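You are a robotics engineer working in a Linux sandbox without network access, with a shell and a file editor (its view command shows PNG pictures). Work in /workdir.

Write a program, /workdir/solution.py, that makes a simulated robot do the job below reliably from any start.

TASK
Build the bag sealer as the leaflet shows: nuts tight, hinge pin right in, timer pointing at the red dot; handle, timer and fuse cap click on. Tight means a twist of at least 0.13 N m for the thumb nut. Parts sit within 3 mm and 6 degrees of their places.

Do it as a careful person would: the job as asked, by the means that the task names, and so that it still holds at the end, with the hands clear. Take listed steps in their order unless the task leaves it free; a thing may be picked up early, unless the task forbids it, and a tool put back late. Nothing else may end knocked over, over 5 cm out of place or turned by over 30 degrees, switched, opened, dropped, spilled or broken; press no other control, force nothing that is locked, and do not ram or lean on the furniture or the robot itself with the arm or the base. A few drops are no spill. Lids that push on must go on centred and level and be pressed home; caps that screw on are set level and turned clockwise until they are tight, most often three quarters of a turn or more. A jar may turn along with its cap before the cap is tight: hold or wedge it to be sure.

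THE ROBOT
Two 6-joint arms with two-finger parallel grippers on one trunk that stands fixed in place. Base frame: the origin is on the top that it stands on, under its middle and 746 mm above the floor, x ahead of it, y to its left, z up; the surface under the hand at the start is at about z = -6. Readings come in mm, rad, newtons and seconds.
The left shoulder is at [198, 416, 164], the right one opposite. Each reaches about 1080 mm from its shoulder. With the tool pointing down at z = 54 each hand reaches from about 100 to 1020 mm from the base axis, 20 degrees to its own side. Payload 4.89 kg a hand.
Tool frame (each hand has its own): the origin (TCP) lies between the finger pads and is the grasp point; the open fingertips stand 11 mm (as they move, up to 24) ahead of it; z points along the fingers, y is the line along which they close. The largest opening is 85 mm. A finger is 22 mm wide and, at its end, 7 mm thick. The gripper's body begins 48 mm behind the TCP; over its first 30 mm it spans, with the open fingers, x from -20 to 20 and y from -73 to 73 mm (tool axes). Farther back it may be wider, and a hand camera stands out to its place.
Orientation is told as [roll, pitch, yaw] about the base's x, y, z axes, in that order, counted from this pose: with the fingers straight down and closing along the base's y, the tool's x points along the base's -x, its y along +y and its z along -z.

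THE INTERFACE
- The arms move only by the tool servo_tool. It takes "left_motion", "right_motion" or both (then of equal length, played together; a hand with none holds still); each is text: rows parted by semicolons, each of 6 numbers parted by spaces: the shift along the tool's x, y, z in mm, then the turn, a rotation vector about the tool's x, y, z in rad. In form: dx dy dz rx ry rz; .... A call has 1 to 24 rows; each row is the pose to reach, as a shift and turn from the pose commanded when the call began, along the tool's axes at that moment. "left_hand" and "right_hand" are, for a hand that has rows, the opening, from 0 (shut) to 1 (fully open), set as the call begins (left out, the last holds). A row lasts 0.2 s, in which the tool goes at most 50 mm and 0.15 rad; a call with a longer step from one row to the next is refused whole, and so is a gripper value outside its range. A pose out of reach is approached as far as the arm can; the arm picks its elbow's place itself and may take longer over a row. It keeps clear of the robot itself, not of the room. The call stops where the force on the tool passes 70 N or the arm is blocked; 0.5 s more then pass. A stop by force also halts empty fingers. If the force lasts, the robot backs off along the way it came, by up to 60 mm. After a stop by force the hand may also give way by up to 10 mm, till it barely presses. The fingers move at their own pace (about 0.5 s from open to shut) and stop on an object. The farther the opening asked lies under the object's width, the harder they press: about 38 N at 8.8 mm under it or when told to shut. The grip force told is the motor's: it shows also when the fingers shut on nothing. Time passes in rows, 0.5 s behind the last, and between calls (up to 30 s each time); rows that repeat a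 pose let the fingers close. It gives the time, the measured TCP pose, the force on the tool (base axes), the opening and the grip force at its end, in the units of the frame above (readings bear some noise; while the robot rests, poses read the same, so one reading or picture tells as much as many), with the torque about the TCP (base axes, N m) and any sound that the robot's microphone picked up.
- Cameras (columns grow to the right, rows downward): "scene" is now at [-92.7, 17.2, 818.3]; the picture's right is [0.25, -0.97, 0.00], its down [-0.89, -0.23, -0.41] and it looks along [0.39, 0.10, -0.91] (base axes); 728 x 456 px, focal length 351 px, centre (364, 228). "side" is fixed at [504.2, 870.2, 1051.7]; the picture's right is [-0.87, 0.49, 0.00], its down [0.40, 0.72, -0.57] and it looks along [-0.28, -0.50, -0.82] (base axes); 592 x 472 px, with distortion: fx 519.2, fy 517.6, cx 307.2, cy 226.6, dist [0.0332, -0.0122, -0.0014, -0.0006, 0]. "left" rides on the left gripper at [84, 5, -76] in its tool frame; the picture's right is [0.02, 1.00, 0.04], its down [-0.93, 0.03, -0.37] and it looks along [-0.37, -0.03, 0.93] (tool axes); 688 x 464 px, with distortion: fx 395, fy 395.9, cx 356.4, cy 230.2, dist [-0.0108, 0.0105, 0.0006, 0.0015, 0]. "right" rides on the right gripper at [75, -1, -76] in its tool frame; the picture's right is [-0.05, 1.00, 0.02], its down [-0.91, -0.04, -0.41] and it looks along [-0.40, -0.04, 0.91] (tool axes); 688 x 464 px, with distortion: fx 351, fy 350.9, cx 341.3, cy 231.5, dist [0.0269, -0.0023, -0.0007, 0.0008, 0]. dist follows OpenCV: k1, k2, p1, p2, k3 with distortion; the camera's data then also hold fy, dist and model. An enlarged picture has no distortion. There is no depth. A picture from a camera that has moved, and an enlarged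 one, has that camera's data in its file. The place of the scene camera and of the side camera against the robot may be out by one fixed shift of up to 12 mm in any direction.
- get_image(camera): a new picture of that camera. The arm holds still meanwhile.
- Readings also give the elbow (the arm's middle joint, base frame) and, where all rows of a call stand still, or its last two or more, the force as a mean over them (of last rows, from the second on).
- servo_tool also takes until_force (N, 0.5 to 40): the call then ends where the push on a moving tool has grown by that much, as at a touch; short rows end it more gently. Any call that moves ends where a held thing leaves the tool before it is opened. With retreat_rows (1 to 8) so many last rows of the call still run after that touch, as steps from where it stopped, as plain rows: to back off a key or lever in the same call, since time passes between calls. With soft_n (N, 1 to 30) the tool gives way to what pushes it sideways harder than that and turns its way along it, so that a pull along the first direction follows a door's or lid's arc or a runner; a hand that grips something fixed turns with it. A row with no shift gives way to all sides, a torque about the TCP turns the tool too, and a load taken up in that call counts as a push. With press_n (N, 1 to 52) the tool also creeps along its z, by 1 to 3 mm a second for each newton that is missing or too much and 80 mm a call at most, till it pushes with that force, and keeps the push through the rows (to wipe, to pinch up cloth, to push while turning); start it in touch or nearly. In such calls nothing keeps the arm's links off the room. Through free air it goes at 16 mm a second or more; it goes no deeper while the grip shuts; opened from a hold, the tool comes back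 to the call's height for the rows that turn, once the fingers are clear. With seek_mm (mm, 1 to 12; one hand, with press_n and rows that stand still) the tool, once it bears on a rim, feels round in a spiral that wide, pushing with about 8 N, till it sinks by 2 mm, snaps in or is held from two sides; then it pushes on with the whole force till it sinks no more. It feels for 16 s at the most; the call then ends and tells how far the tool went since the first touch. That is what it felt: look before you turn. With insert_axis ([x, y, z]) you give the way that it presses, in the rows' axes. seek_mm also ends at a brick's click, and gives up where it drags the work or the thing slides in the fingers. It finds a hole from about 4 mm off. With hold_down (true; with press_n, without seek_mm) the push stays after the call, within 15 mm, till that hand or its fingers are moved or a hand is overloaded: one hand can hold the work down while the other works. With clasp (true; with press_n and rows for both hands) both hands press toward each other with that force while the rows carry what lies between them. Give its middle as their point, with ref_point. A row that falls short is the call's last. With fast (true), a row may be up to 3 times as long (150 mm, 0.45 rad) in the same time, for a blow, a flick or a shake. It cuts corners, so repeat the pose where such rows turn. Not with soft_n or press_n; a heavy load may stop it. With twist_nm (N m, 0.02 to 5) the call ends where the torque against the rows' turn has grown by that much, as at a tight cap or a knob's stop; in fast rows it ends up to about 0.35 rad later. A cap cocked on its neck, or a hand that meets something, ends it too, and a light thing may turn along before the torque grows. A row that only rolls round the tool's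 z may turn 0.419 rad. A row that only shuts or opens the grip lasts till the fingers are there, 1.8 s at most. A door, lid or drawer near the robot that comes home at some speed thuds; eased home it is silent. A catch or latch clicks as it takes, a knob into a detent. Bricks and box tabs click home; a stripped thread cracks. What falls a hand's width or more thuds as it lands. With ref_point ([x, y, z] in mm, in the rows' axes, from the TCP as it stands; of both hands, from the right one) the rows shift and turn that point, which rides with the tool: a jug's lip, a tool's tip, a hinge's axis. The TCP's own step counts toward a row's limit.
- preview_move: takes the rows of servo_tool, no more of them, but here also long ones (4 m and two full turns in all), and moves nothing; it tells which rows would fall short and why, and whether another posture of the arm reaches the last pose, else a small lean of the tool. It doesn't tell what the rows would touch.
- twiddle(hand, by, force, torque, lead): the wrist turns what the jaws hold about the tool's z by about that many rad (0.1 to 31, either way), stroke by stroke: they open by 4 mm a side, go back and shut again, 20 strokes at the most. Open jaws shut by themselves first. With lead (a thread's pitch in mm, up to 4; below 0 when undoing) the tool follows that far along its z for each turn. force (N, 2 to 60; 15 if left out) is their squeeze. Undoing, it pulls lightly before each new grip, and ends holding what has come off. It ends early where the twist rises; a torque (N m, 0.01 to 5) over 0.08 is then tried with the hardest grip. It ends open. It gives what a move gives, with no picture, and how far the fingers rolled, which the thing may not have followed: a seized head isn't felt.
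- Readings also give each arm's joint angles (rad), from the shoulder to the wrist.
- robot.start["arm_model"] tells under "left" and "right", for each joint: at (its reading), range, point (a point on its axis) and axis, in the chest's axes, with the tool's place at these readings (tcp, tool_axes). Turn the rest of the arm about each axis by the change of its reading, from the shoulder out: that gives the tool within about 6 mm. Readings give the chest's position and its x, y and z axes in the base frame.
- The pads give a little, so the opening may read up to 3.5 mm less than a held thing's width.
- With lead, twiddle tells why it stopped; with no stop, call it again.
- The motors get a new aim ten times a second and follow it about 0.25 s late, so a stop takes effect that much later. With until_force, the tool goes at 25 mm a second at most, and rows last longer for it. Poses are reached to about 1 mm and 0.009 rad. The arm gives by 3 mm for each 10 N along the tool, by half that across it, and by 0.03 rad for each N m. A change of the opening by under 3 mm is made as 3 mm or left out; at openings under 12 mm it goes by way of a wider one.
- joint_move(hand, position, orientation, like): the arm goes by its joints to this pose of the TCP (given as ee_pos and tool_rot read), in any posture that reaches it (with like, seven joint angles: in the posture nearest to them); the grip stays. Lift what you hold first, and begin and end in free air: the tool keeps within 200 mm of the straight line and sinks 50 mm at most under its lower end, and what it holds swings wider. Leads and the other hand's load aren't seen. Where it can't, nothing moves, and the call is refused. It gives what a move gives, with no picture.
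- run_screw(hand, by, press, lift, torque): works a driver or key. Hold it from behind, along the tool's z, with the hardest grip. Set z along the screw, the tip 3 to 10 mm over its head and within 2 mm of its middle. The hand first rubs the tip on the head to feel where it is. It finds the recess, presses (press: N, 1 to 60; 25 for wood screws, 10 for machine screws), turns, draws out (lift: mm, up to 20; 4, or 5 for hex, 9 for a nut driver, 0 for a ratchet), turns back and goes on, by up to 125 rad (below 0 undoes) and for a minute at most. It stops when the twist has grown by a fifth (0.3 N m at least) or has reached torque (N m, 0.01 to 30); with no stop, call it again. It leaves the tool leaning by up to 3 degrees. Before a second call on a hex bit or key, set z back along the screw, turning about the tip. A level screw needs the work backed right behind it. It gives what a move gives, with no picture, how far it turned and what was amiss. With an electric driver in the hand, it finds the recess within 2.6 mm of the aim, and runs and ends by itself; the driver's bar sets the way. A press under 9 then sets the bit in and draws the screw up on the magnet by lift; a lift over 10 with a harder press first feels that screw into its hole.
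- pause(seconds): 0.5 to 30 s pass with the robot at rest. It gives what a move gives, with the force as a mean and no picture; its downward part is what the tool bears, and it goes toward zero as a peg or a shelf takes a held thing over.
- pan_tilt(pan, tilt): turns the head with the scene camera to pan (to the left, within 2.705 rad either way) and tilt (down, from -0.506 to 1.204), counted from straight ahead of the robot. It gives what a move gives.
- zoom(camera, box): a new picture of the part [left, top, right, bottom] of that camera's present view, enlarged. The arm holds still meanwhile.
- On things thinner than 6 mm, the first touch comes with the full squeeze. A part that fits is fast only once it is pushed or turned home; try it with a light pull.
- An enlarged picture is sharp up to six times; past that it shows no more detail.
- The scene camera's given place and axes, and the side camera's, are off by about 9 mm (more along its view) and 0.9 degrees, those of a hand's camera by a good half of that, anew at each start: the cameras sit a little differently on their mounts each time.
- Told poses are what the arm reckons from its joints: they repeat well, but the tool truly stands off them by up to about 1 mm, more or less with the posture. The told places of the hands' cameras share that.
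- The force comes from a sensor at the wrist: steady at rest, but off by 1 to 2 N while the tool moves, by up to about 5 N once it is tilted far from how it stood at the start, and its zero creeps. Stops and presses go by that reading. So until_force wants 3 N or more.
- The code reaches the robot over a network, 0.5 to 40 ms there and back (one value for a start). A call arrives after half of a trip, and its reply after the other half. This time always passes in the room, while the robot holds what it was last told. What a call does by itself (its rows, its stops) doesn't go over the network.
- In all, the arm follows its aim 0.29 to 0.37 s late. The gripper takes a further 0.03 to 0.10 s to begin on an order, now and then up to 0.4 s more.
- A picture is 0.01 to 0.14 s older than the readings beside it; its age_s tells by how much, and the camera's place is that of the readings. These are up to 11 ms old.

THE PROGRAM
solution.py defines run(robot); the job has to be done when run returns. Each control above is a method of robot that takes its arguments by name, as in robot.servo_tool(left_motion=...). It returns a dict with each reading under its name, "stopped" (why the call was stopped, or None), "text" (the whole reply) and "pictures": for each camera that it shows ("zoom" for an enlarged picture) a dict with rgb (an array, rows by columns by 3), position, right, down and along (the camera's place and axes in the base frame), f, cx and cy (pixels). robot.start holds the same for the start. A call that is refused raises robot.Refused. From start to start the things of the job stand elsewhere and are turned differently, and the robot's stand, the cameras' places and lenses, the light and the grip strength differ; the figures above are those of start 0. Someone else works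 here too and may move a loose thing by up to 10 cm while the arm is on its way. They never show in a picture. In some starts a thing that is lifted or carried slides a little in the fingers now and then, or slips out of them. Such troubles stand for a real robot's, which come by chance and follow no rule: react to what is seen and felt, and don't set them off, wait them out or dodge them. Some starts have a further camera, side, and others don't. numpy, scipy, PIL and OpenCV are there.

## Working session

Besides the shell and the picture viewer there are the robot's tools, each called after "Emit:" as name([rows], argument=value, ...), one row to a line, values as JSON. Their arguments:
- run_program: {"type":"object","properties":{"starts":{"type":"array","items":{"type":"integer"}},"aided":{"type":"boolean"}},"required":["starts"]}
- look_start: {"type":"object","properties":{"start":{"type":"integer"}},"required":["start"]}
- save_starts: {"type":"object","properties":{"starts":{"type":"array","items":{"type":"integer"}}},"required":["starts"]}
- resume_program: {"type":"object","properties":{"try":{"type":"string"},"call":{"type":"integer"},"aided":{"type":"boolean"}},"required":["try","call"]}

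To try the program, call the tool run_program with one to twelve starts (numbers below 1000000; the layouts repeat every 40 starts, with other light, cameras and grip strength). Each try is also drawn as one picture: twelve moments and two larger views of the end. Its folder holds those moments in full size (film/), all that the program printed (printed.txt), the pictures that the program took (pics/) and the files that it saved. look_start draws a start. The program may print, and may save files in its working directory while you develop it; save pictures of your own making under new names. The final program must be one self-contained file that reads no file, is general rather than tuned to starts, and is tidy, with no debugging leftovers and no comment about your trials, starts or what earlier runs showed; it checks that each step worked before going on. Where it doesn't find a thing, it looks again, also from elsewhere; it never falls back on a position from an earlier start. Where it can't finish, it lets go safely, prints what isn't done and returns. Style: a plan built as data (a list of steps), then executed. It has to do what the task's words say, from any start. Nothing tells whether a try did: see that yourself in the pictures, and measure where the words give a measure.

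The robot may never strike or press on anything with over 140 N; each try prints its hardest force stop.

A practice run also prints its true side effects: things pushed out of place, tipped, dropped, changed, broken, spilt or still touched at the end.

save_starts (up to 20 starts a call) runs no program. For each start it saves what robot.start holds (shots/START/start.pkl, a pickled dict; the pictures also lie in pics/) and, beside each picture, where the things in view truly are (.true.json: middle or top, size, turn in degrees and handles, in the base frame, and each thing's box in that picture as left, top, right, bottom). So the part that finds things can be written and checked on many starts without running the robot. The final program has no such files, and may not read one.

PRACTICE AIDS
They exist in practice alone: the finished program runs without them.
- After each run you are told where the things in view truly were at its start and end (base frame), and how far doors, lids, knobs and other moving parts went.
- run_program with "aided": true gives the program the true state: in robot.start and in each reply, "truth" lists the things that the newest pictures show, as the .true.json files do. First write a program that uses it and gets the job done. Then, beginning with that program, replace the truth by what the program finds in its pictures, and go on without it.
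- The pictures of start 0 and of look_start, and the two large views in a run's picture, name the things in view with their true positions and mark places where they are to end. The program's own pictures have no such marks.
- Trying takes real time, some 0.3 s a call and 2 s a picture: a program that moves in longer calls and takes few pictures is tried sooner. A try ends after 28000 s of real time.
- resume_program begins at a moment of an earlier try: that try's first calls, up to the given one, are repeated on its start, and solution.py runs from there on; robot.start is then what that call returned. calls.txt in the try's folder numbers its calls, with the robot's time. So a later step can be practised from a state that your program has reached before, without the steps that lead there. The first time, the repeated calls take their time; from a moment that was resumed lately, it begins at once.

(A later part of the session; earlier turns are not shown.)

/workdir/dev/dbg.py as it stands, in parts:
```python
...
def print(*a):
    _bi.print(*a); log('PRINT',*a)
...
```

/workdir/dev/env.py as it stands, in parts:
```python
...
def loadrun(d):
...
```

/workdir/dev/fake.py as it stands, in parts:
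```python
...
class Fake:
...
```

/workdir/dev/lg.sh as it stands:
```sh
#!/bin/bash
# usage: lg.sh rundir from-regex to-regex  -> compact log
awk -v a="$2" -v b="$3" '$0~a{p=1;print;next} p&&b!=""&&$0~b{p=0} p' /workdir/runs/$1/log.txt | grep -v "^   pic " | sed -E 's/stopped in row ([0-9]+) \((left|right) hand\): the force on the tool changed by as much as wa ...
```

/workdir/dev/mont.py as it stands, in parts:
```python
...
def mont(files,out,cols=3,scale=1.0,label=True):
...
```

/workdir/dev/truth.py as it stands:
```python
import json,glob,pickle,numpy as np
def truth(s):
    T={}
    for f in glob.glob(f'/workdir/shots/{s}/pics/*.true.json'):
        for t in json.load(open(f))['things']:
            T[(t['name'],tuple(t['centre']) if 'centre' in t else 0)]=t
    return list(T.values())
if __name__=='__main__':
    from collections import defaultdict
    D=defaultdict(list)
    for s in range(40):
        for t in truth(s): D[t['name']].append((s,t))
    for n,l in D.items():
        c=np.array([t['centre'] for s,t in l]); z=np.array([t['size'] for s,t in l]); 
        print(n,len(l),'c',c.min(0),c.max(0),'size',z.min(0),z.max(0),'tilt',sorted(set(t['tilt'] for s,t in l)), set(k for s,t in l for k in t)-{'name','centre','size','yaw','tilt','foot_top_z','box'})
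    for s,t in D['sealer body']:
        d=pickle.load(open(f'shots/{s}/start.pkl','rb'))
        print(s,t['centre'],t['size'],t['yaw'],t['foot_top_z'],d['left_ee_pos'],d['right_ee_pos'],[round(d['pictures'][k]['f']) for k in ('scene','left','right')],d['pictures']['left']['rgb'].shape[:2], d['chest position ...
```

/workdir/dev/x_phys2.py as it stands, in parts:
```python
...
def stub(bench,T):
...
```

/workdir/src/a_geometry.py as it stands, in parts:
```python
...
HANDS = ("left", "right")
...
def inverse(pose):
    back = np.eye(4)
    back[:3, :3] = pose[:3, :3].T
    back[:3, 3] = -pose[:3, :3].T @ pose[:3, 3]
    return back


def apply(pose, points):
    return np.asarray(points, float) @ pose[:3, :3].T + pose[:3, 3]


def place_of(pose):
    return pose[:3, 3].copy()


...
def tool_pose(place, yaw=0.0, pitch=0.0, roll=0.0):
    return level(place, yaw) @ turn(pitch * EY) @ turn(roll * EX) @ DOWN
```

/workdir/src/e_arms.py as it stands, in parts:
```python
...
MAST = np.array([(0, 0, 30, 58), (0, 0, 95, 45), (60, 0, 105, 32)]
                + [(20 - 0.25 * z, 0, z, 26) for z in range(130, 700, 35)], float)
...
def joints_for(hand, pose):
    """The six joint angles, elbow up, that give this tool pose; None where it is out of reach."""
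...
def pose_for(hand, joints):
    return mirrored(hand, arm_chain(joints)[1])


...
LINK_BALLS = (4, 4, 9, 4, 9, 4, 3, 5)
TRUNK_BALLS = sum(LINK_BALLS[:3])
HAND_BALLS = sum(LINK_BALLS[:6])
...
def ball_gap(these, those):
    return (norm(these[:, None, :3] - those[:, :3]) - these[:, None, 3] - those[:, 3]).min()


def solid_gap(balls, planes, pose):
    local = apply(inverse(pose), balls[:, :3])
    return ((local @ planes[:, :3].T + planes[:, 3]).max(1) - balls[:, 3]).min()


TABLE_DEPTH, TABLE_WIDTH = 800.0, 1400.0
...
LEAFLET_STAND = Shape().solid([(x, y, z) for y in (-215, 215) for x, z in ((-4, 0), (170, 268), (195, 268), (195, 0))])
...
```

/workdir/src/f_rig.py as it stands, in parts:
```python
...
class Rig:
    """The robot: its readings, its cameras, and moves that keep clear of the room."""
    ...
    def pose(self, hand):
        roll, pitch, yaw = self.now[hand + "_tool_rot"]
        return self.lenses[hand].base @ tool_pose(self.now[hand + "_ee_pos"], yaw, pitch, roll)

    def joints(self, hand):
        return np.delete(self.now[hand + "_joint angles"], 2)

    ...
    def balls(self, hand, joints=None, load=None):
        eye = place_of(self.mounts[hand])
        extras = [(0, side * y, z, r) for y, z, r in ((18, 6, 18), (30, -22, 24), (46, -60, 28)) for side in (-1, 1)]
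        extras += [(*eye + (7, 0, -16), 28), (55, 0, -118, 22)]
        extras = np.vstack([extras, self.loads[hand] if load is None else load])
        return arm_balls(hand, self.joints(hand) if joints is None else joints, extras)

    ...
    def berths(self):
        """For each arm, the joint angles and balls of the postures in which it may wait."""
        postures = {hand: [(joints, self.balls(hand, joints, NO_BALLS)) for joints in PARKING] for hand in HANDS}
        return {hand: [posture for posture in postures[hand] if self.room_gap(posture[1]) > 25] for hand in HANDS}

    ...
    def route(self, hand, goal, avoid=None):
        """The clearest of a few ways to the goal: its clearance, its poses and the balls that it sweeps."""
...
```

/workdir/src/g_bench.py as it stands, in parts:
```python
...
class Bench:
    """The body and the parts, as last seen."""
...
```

```bash
cd /workdir; for s in 5 6; do echo "######## $s"; W=170 dev/lg.sh 011_start$s "== non-stick" "=====" | grep -E "===|choice|pick fit|part |misfit|until_force|PRESS |SET IN|TROUBLE|PRINT|70 N|heard" | sed -E 's/ r=\[[^]]*\]//; s/ t=[0-9.]+//' ; done;  W=170 dev/lg.sh 011_start6 "== pressure arm" "=====" | sed -E 's/ t=[0-9.]+//' | tail -12; echo; W=170 dev/lg.sh 011_start5 "== timer" "=====" | sed -E 's/ t=[0-9.]+//' | tail -14
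```

```text
######## 5
======= non-stick cover
choice 2.162 left 20.271 29 [0. 0. 2.] cpu 0.056
pick fit 0.777 2853 [-0.3   0.71 -0.01 -0.15 -0.08 -0.  ] z 15.58
#144 until_force=4.5 l n=2 p=[245.9,-192.1,41.2] F=[0.8,0.0,0.3] gap=28.8/0.0 
part 0.657 3474 [-0.33 -0.4  -0.14 -0.75 -0.93 -0.07] 5.578
part 0.686 3332 [-0.02 -0.6  -0.08 -0.06 -2.25  0.78] 3.253
#171 until_force=5 l n=13 p=[310.2,14.2,84.5] F=[-0.2,0.2,3.6] gap=20.0/17.7 
SET IN non-stick cover short 1.42 left 1.469
misfit [-0.48  0.54 -0.87 -0.47  0.48 -0.1 ] [-0.1   0.33  0.03]
part 0.718 3601 [-0.53  0.74  1.25  0.84  1.32 -0.24] 1.548
misfit [-0.97  0.1   1.11 -0.94 -0.58 -1.25] [ 0.74 -1.    0.3 ]
######## 6
======= non-stick cover
choice 1.703 right 20.733 30 [0. 0. 2.] cpu 0.034
pick fit 0.759 3104 [-0.09 -0.27  0.13 -0.31  0.03  0.48] z 16.308
#143 until_force=4.5 r n=2 p=[386.4,-437.3,33.2] F=[0.7,-0.2,0.1] gap=30.0/0.1 
part 0.572 3175 [-0.62 -0.6   0.11  0.   -1.31  0.09] 6.555
part 0.575 3140 [-0.85  0.1   0.07  0.   -4.79 -0.15] 0.651
#175 until_force=5 r n=15 p=[375.2,-107.4,75.3] F=[0.2,-0.8,2.9] gap=20.7/17.3 
SET IN non-stick cover short 0.0 left 1.139
misfit [1.36 0.09 0.17 1.36 0.21 0.57] [ 0.02  0.17 -0.05]
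part 0.745 3518 [-0.88  0.23 -0.39  0.03  1.43  0.21] 1.873
misfit [ 0.37 -0.41  0.97  0.41  0.23 -2.1 ] [ 0.07 -1.27 -0.26]
#276 hand=60.0 r n=13 p=[377.7,-582.9,128.1] r=[-0.496,-0.005,-3.033] F=[0.8,-0.9,-0.2] gap=60.8/0.0 
#279 r n=5 p=[388.1,-526.7,96.5] r=[0.007,-0.009,-3.035] F=[0.4,-1.2,0.7] gap=60.8/0.0 
pick fit 0.81 1071 [-0.31  0.28 -1.55 -0.02  0.15  0.13] z 12.601
#282 hand=29.0 r n=1 p=[387.5,-526.4,74.4] r=[0.005,-0.002,-3.035] F=[1.2,-0.8,-0.2] gap=28.9/0.1 
#283 r n=2 p=[387.5,-526.4,74.4] r=[0.005,-0.002,-3.035] F=[1.1,-0.7,-0.2] gap=28.9/0.1 
#284 r n=2 p=[388.5,-526.3,74.1] r=[0.0,0.0,-3.028] F=[0.8,-0.2,0.5] gap=28.9/0.1 
#285 r n=2 p=[388.6,-526.2,73.0] r=[0.0,0.0,-3.028] F=[1.0,0.1,0.0] gap=28.9/0.2 
#286 r n=2 p=[388.2,-526.3,73.9] r=[0.0,0.0,-3.028] F=[1.0,-0.8,-0.1] gap=28.9/0.0 
#287 until_force=4.5 r n=9 p=[388.1,-526.3,39.0] r=[0.0,0.0,-3.028] F=[0.8,-0.6,0.7] gap=28.9/0.1 
#288 hand=10.55 r n=3 p=[388.1,-526.2,39.0] r=[0.0,0.0,-3.028] F=[0.5,-0.2,0.9] gap=19.5/36.2 
#289 r n=4 p=[387.9,-526.1,75.5] r=[0.0,0.0,-3.028] F=[0.7,-0.3,-0.1] gap=10.9/0.1 stopped in row 4 (right hand): the held thing left the tool; the commanded pose
TROUBLE the right arm was stopped in row 4 (right hand): the held thing left the tool

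#235 r n=2 p=[205.9,418.8,41.7] r=[-0.003,-0.003,2.684] F=[-1.0,-0.4,0.7] gap=34.0/0.0 
#236 r n=2 p=[206.0,418.8,41.7] r=[-0.002,0.001,2.684] F=[-1.6,0.1,0.5] gap=34.0/0.1 
#237 until_force=4.5 r n=4 p=[205.8,418.7,31.1] r=[-0.002,0.003,2.684] F=[-1.4,-1.2,1.6] gap=34.0/0.1 STOP4
#238 r n=2 p=[205.7,418.9,80.8] r=[0.004,-0.005,2.665] F=[-1.4,0.2,0.1] gap=34.0/0.1 
TROUBLE the fingers met something beside the timer knob
choice 7.459 right 24.904 34 [0.  0.  1.5] cpu 2.45
#239 hand=60.0 r n=9 p=[207.8,360.3,109.7] r=[-0.503,-0.005,-2.843] F=[-1.1,0.1,-0.2] gap=60.0/0.0 
#241 r n=5 p=[205.1,418.5,78.3] r=[0.002,0.0,-2.845] F=[-0.8,-0.2,0.0] gap=60.0/0.0 
pick fit 0.807 300 [ 0.67  0.08  0.72  0.   -0.   -0.01] z 0.456
#243 hand=34.0 r n=1 p=[206.3,418.8,42.2] r=[0.0,0.0,-2.826] F=[-1.3,0.1,0.3] gap=34.0/0.1 
#244 r n=2 p=[206.3,418.8,42.2] r=[0.0,0.0,-2.826] F=[-1.3,0.0,0.4] gap=34.0/0.1 
#245 until_force=4.5 r n=5 p=[206.5,418.7,31.1] r=[0.002,0.002,-2.826] F=[-0.7,0.3,1.9] gap=34.0/0.6 STOP5
#246 r n=2 p=[205.3,418.5,79.2] r=[-0.002,-0.004,-2.84] F=[-0.7,0.2,0.4] gap=34.0/0.1 
TROUBLE the fingers met something beside the timer knob
```

```bash
cd /workdir; grep -n "pic " runs/011_start5/log.txt | tail -1; awk '/== non-stick/{p=1} /== ceramic/{p=0} p' runs/011_start5/log.txt | grep "pic " | tail -8 | tr '\n' ' '; echo;  awk '/== non-stick/{p=1} /== ceramic/{p=0} p' runs/011_start6/log.txt | grep "pic " | tail -8| tr '\n' ' '; cat dev/mont.py; ls runs/011_start5 runs/011_start5/film; W=170 dev/lg.sh 011_start5 "== insul" "=====" | grep -E "misfit|SET IN|PRESS"; W=170 dev/lg.sh 011_start6 "== insul" "=====" | grep -E "misfit|SET IN|PRESS"
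```

```text
320:   pic 127 right [300, 223, 466, 335]
   pic 100 right [215, 106, 490, 291]    pic 101 right [339, 198, 509, 313]    pic 102 right [184, 120, 372, 246]    pic 103 right [169, 126, 517, 361]    pic 104 left [17, 0, 688, 453]    pic 105 left [211, 0, 566, 239]    pic 106 left [242, 284, 510, 464]    pic 107 left [0, 0, 688, 464] 
   pic 98 left [190, 97, 489, 299]    pic 99 left [143, 138, 337, 269]    pic 100 left [337, 159, 523, 285]    pic 101 left [81, 32, 552, 350]    pic 102 right [0, 0, 688, 464]    pic 103 right [203, 0, 536, 225]    pic 104 right [245, 322, 455, 464]    pic 105 right [0, 0, 688, 464] import sys,cv2,numpy as np
def mont(files,out,cols=3,scale=1.0,label=True):
    ims=[]
    for f in files:
        im=cv2.imread(f) if isinstance(f,str) else f
        im=cv2.resize(im,None,fx=scale,fy=scale,interpolation=cv2.INTER_AREA if scale<1 else cv2.INTER_CUBIC)
        if label and isinstance(f,str): cv2.putText(im,f[-34:],(3,14),0,0.45,(0,255,255),1)
        ims.append(im)
    h=max(i.shape[0] for i in ims);w=max(i.shape[1] for i in ims)
    rows=(len(ims)+cols-1)//cols
    M=np.zeros((rows*h,cols*w,3),np.uint8)
    for k,i in enumerate(ims): M[k//cols*h:k//cols*h+i.shape[0],k%cols*w:k%cols*w+i.shape[1]]=i
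    cv2.imwrite(out,M)
if __name__=='__main__':
    mont(sys.argv[4:],sys.argv[1],int(sys.argv[2]),float(sys.argv[3]))
runs/011_start5:
calls.txt
film
film.png
log.txt
meta.pkl
pics
printed.txt
solution.py

runs/011_start5/film:
00_0s.png
01_17s.png
02_41s.png
03_56s.png
04_75s.png
05_97s.png
06_117s.png
07_138s.png
08_167s.png
09_195s.png
10_234s.png
11_268s.png
SET IN insulating bar short 4.586 left -0.529
misfit [0.03 0.18 4.3  0.03 0.18 4.35] [ 0.06  0.02 -0.  ]
misfit [-0.24  0.07  1.56 -0.24 -0.15  0.78] [ 0.   -0.27  0.07]
PRESS 8 62.701 [ 0.1 -0.1  1.1]
misfit [ 0.41 -0.44  0.02  0.59 -6.23 -5.04] [ 0.   -1.77  2.02]
SET IN insulating bar short 5.206 left -0.195
misfit [-0.02  0.24  5.06 -0.02  0.21  4.93] [ 0.    0.05 -0.01]
misfit [ 0.4  -0.07  0.33  0.4   0.35  0.62] [ 0.   -0.1   0.14]
```

```bash
cd /workdir/dev; cat > pm.py <<'E'
# usage: pm.py cols scale run:idx,idx run:idx ...
import sys,glob,os
from mont import mont
fs=[]
for a in sys.argv[3:]:
    r,ids=a.split(':'); d=glob.glob('/workdir/runs/'+r)[0]
    L=sorted([f for f in glob.glob(d+'/pics/*.png') if not os.path.basename(f).startswith('000_')],key=lambda f:int(os.path.basename(f).split('_')[0]))
    fs+=[L[int(i)] for i in ids.split(',')]
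mont(fs,'/tmp/m.png',int(sys.argv[1]),float(sys.argv[2]))
E
python3 pm.py 3 0.7 011_start5:100,104,127 011_start6:98,102,-1
```

```text
(no output)
```

View /tmp/m.png

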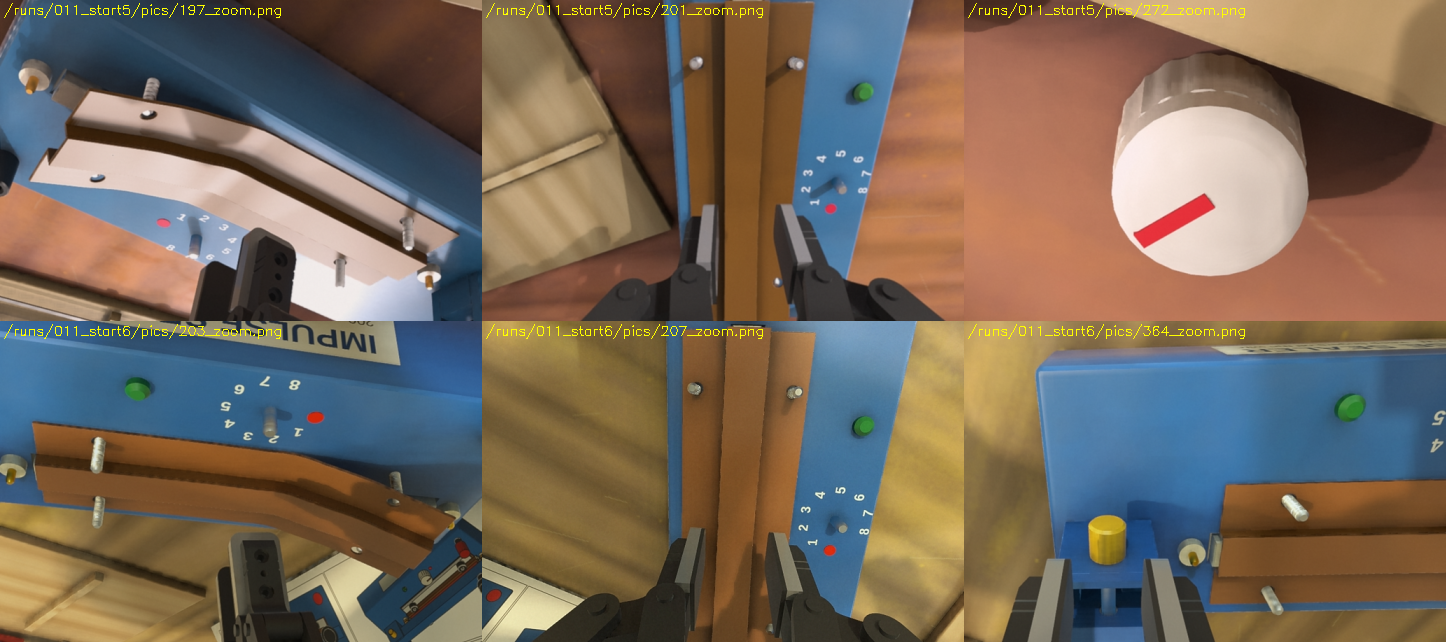

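```bash
cd /workdir/dev; python3 pm.py 3 0.7 011_start5:92,94,97 011_start6:90,92,95
```

```text
(no output)
```

View /tmp/m.png

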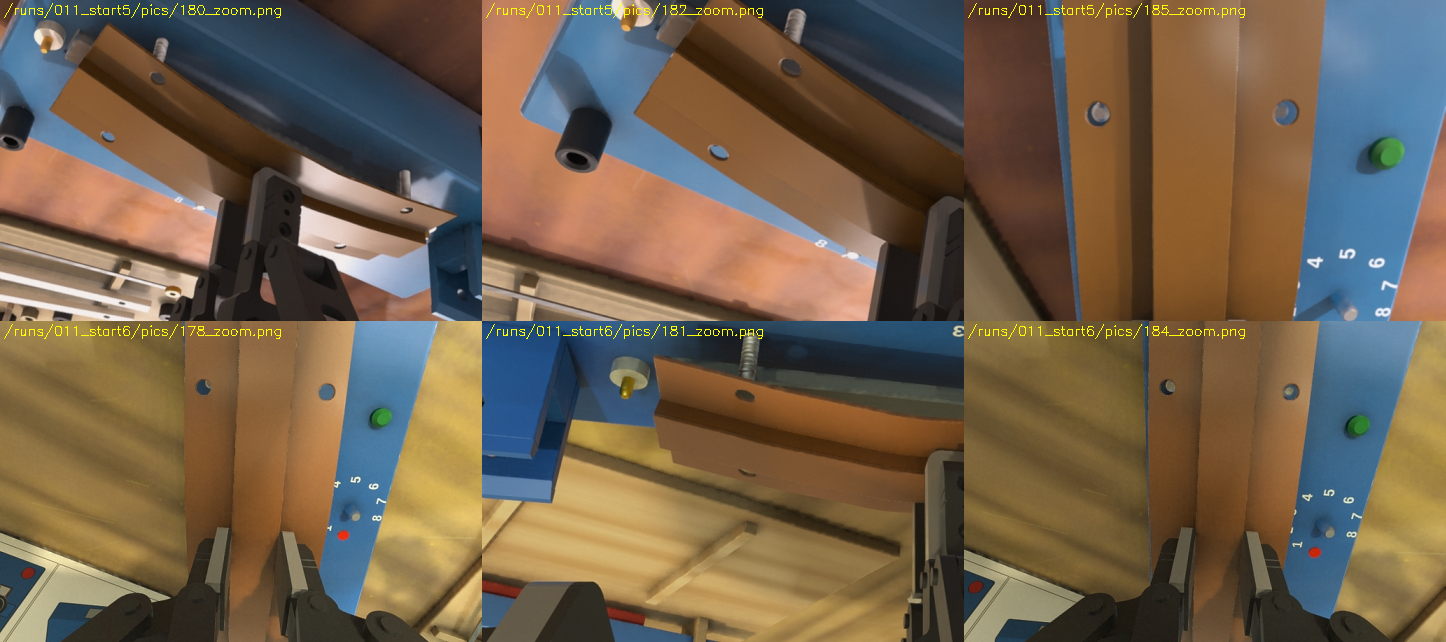

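```bash
cd /workdir/dev; cat fake.py t21.py; grep -B4 "PRINT survey" ../runs/011_start3/log.txt | cut -c1-420;  grep -B5 "PRINT survey" ../runs/011_start28/log.txt | cut -c1-130
```

```text
# kinematic stand-in for the robot (no pictures, no contacts)
class Fake:
    class Refused(Exception): pass
    def __init__(s,n): s.start=loadstart(n); s.now=dict(s.start); s.t=0
    def P(s,h): r=s.now[h+'_tool_rot']; return tool_pose(s.now[h+'_ee_pos'],r[2],r[1],r[0])
    def servo_tool(s,**a):
        s.now=dict(s.now,stopped=None,text='')
        for h in HANDS:
            if h+'_motion' in a:
                rows=np.array([r.split() for r in a[h+'_motion'].split(';')],float); s.t+=0.2*len(rows)+0.5
                assert len(rows)<=24
                last=np.eye(4)
                for r in rows:
                    Q=shift(*r[:3])@turn(r[3:]); d=inverse(last)@Q; last=Q
                    assert norm(place_of(d))<=50 and norm(turn_of(d))<=0.1501,(r,)
                Q=s.P(h)@last; s.now[h+'_ee_pos']=place_of(Q); s.now[h+'_tool_rot']=Rotation.from_matrix((Q@DOWN)[:3,:3]).as_euler('xyz')
                q=joints_for(h,Q); assert q is not None; s.now[h+'_joint angles']=np.insert(q,2,0)
                if h+'_hand' in a: s.now[h+'_finger_gap']=max(85*a[h+'_hand'],getattr(s,'width',0)-1.5)
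        return s.now
    def zoom(s,camera,box): return dict(s.now,pictures={'zoom':s.start['pictures'][camera]})
    def get_image(s,camera): return dict(s.now,pictures={camera:s.start['pictures'][camera]})
_tr=Rig.travel
def _travel(self,hand,goal,*a,**k):
    c=self.route(hand,goal)
    if c[0]<0: print('\n   ROUTE',hand,round(c[0],1),place_of(self.pose(hand)),self.joints(hand),place_of(goal),joints_for(hand,goal),round(self.ease(hand,[goal])))
    return _tr(self,hand,goal,*a,**k)
Rig.travel=_travel
exec(open('/workdir/dev/env.py').read()); exec(open('fake.py').read()); exec(open('x_phys2.py').read())
log=lambda *a:None
fit_edges0=fit_edges
def fit_edges(shape,pose,*a,**k): return Fit(pose,0.8,100)
for s in map(int,sys.argv[1:]):
    r=Fake(s); rig=Rig(r); T=truth(s); B=[t for t in T if t['name']=='sealer body'][0]
    t0=time.time(); bench=Bench(rig,level([*B['centre'][:2],B['foot_top_z'][0]],np.radians(B['yaw'])),B['size'][0]/300); print('bench',time.time()-t0,{k:len(v.grasps) for k,v in bench.kinds.items()})
    stub(bench,dict(enumerate(T)))
    for step in PLAN:
        part=next((p for p in bench.parts if p.kind.name==step.name and p.carrier=='table'),None)
        if part is None: continue
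        cache={}
        def onward(hand,grasp,hold,limit):
            key=(hand,grasp,None if len(part.kind.twins)>4 else hold.tobytes())
            if key not in cache: cache[key]=seating(bench,step,hand,hold,grasp.width,limit)[0]
            return cache[key]
        t0=time.time(); c=choose(bench,part,onward); t1=time.time()
        print(s,step.name,round(c.cost,1),c.hand,c.opening,None if c.hold is None else (apply(inverse(c.hold),(0,0,tip_depth(c.width))),inverse(c.hold)[:3,2]),round(t1-t0,1),end=' ')
        if c.hand is None: print(); continue
        r.width=c.width; s0=r.t
        try:
            pick(bench,part,c); left=sum(set_in(bench,part,step)); r.width=0; let_go(bench,part,'body'); bench.put(part,bench.seat(step)); inspect(bench,c.hand,part,step); print(round(left,1),round(time.time()-t1,1),'sim',round(r.t-s0))
            press(bench,c.hand,apply(bench.pose(part),part.kind.foci[0]*(1,1,2)),8,part)
        except Trouble as e: print(e); bench.forget(part)
   #55 t=67.6 servo hand=85.0 r n=6 p=[309.8,-406.3,211.4] r=[0.0,0.347,2.094] F=[0.8,-1.0,-0.4] T=[0.14,0.12,0.0] gap=85.2/0.1 
   pic 36 right 
   #57 t=73.1 servo hand=85.0 r n=24 p=[248.5,-360.5,198.0] r=[-0.009,-0.117,-1.042] F=[0.5,-0.2,-0.3] T=[0.03,0.09,-0.01] gap=85.2/0.1 
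   #58 t=75.2 servo hand=85.0 r n=13 p=[232.2,-346.5,195.9] r=[0.038,-0.045,-1.855] F=[0.3,-0.6,-0.2] T=[0.09,0.03,0.0] gap=85.2/0.0 right hand out of reach, approached as far as the arm can: row 7 (row 7: the arm would meet the robot's body; short by 3.0 mm and 0.105 rad)
PRINT survey the right arm fell short of its way
   pic 35 right 
   #56 t=72.2 servo r n=7 p=[456.4,-363.4,419.2] r=[-0.002,0.0,-2.536] F=[-0.1,0.0,-0.2] T=[0.0,0.0,0.0] gap=85.3/0.0 
   #57 t=74.5 servo hand=85.0 l n=8 p=[260.3,-270.2,227.9] r=[0.001,0.349,0.527] F=[0.5,0.2,-0.2] T=[0.0,0.1,0.01] gap=85.3/0.1 
   pic 36 left 
   #59 t=76.1 servo r n=3 p=[444.7,-361.6,297.7] r=[-0.002,0.0,-2.538] F=[0.1,0.1,0.1] T=[-0.01,0.02,0.0] gap=85.3/0.0 
PRINT survey the arms are in each other's way
```

```bash
cd /workdir/dev; cat > t22.py <<'E'
exec(open('/workdir/dev/env.py').read()); exec(open('fake.py').read()); exec(open('x_phys2.py').read())
log=lambda *a:None
def state(run,s,idx):
    m=loadrun(run); r=Fake(s); rig=Rig(r); r.now=dict(r.now,**m['meta'][idx]['now']); rig.now=r.now; rig.table=m['table']; rig.leaflet=m['leaflet']
    rig.aims={h:rig.pose(h) for h in HANDS}
    bench=Bench(rig,m['body'],m['scale']); stub(bench,dict(enumerate(m['all']))); return m,r,rig,bench
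def parts(rig,balls):
    moving = balls[sum(LINK_BALLS[:2]) + 2:]
    local = apply(inverse(rig.table), moving[:, :3])
    walls = np.minimum(-local[:, 0], local[:, 1] + TABLE_WIDTH / 2) - moving[:, 3]
    links = balls[TRUNK_BALLS:sum(LINK_BALLS)]
    return np.array([walls.min() - 15, (links[:, 2] - links[:, 3]).min() - rig.table[2, 3] - 15, ball_gap(links, rig.clutter),solid_gap(moving, LEAFLET_STAND.solids[0], rig.leaflet),ball_gap(moving, MAST), ball_gap(balls[HAND_BALLS:], balls[:TRUNK_BALLS])])
if __name__=='__main__':
    m,r,rig,bench=state('011_start5',5,-1)
    for h in HANDS: print(h,rig.joints(h),place_of(rig.pose(h)),parts(rig,rig.balls(h)))
    print('apart',ball_gap(rig.balls('left'),rig.balls('right')), len(rig.berths['right']),len(rig.berths['left']))
    for j,_ in rig.berths['right'][::3]:
        j=np.r_[j[:5],rig.joints('right')[5]]; print(j,round(rig.route('right',pose_for('right',j))[0]),round(rig.route('right',pose_for('right',j),rig.balls('left'))[0]))
    m,r,rig,bench=state('011_start3',3,36)
    for p,rot in (([248.5,-360.5,198.0],[-0.009,-0.117,-1.042]),([232.2,-346.5,195.9],[0.038,-0.045,-1.855])):
        q=joints_for('right',tool_pose(p,*rot[::-1])); print(q,parts(rig,rig.balls('right',q)))
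E
python3 t22.py
```

```text
left [ 0.06 -0.24  1.59  1.34  1.58  0.11] [430.  266.9 420. ] [242.69 451.92 433.58 304.48 186.23 276.51]
right [ 1.24  0.99  0.77  1.76  1.57 -2.2 ] [205.1 418.5  78.3] [235.45 110.72 100.94 301.39  15.63 276.37]
apart 27.707186945175323 13 39
[-0.2   0.    1.75  1.75  1.57 -2.2 ] 3 -59
[ 0.05  0.    1.75  1.75  1.57 -2.2 ] 3 -37
[ 0.3   0.    1.75  1.75  1.57 -2.2 ] 3 -31
[ 0.3   0.25  1.5   1.75  1.57 -2.2 ] 3 -38
[ 0.6   0.25  1.5   1.75  1.57 -2.2 ] 3 -34
[-0.31 -0.96  2.47  1.59  1.66  0.73] [176.86 230.52 193.09 292.6  124.1   56.73]
[-0.32 -1.    2.47  1.5   1.61  1.54] [178.63 228.9  193.03 304.15 126.69  33.58]
```

```bash
cd /workdir; stat -c '%y %n' solution.py runs/011_start*/log.txt runs/010_start*/log.txt runs/009_start*/log.txt dev/x_phys2.py | sort | cut -c12-19,36-; for s in 3 5 6 7 11 14 17 28; do echo $s $(grep -o "t=[0-9.]*" runs/011_start$s/log.txt | tail -1) $(grep -c "   pic " runs/011_start$s/log.txt) $(grep "real time" runs/011_start$s/log.txt); done; for s in 24; do echo $s $(grep -o " t=[0-9.]*" runs/010_start$s/log.txt | tail -1) $(grep -c "   pic " runs/010_start$s/log.txt) $(grep "real time" runs/010_start$s/log.txt); done; grep -E "twidd" runs/010_start24/log.txt | cut -c1-420 | head -8
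```

```text
08:49:10 runs/009_start24/log.txt
08:49:14 runs/009_start20/log.txt
09:03:36 runs/010_start3/log.txt
09:04:25 runs/010_start7/log.txt
09:27:10 runs/010_start24/log.txt
09:38:30 dev/x_phys2.py
09:38:52 solution.py
09:41:56 runs/011_start7/log.txt
09:42:14 runs/011_start3/log.txt
09:42:21 runs/011_start28/log.txt
09:47:06 runs/011_start5/log.txt
09:50:17 runs/011_start6/log.txt
09:53:16 runs/011_start14/log.txt
09:53:44 runs/011_start11/log.txt
09:55:04 runs/011_start17/log.txt
3 t=114.2 48 real time 138.173 cpu 9.914
5 t=268.4 128 real time 461.844 cpu 64.565
6 t=402.9 154 real time 652.363 cpu 31.889
7 t=123.1 52 real time 153.88 cpu 10.548
11 t=460.5 179 real time 828.837 cpu 39.046
14 t=501.1 179 real time 805.431 cpu 44.443
17 t=511.2 203 real time 940.89 cpu 40.42
28 t=112.8 48 real time 140.225 cpu 10.066
24 t=957.1 261 real time 1492.152 cpu 55.248
   #345 t=412.5 twidd hand=right by=25 force=20 torque=0.2 lead=0.8 r n=1 p=[339.0,184.9,83.9] r=[-0.024,-0.007,-1.707] F=[0.4,0.7,-0.3] T=[-0.11,0.05,0.02] gap=25.6/0.1 fingers rolled: 18.326 | strokes: 7
   #346 t=481.7 twidd hand=right by=25 force=20 torque=0.2 lead=0.8 r n=1 p=[338.8,184.3,81.5] r=[-0.024,0.002,-1.716] F=[-0.4,0.6,0.0] T=[-0.11,-0.09,0.0] gap=25.6/0.1 fingers rolled: 18.85 | strokes: 7
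   #347 t=505.1 twidd hand=right by=25 force=20 torque=0.2 lead=0.8 r n=1 p=[338.3,184.4,81.7] r=[0.012,0.023,0.181] F=[-0.6,0.6,-0.3] T=[-0.08,-0.1,0.0] gap=25.6/0.0 fingers rolled: 1.833 | strokes: 3 | stopped: the twist at the wrist rose to the torque asked for
   #384 t=578.3 twidd hand=right by=25 force=20 torque=0.2 lead=0.8 r n=1 p=[397.3,59.6,95.9] r=[0.116,-0.157,-0.525] F=[-0.2,0.6,1.4] T=[-0.1,-0.01,-0.01] gap=0.0/33.1 fingers rolled: 7.418 | strokes: 4 | stopped: the grip shut on nothing
   #385 t=580.4 twidd hand=right by=25 force=20 torque=0.2 lead=0.8 r n=1 p=[397.3,59.6,95.9] r=[0.116,-0.157,-0.525] F=[0.0,0.5,1.0] T=[-0.07,0.0,0.01] gap=0.0/33.1 fingers rolled: 0.0 | strokes: 0 | stopped: the jaws are shut, and hold nothing
   #386 t=582.5 twidd hand=right by=25 force=20 torque=0.2 lead=0.8 r n=1 p=[397.3,59.6,95.9] r=[0.116,-0.157,-0.525] F=[0.2,0.8,1.0] T=[-0.11,0.04,0.0] gap=0.0/33.5 fingers rolled: 0.0 | strokes: 0 | stopped: the jaws are shut, and hold nothing
   #387 t=584.6 twidd hand=right by=25 force=20 torque=0.2 lead=0.8 r n=1 p=[397.3,59.6,95.9] r=[0.116,-0.157,-0.525] F=[0.2,0.4,1.3] T=[-0.07,0.04,0.0] gap=0.0/32.8 fingers rolled: 0.0 | strokes: 0 | stopped: the jaws are shut, and hold nothing
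   #431 t=697.3 twidd hand=left by=25 force=20 torque=0.2 lead=0.8 l n=1 p=[360.4,53.5,86.2] r=[-0.038,-0.056,3.032] F=[0.5,0.1,0.2] T=[0.01,0.08,0.01] gap=25.6/0.1 fingers rolled: 18.326 | strokes: 7
```

```bash
cd /workdir/dev; cat > t23.py <<'E'
exec(open('/workdir/dev/env.py').read())
fs=[]
for r,ids in (('011_start5',(0,4,7,10)),('011_start6',(1,4,7,10)),('011_start14',(1,5,7,11))):
    m=loadrun(r); S=[x for x in m['meta'] if x['tag']=='survey']; fs+=[S[i]['file'] for i in ids]
mont(fs,'/tmp/m.png',4,0.68)
E
python3 t23.py
```

```text
(no output)
```

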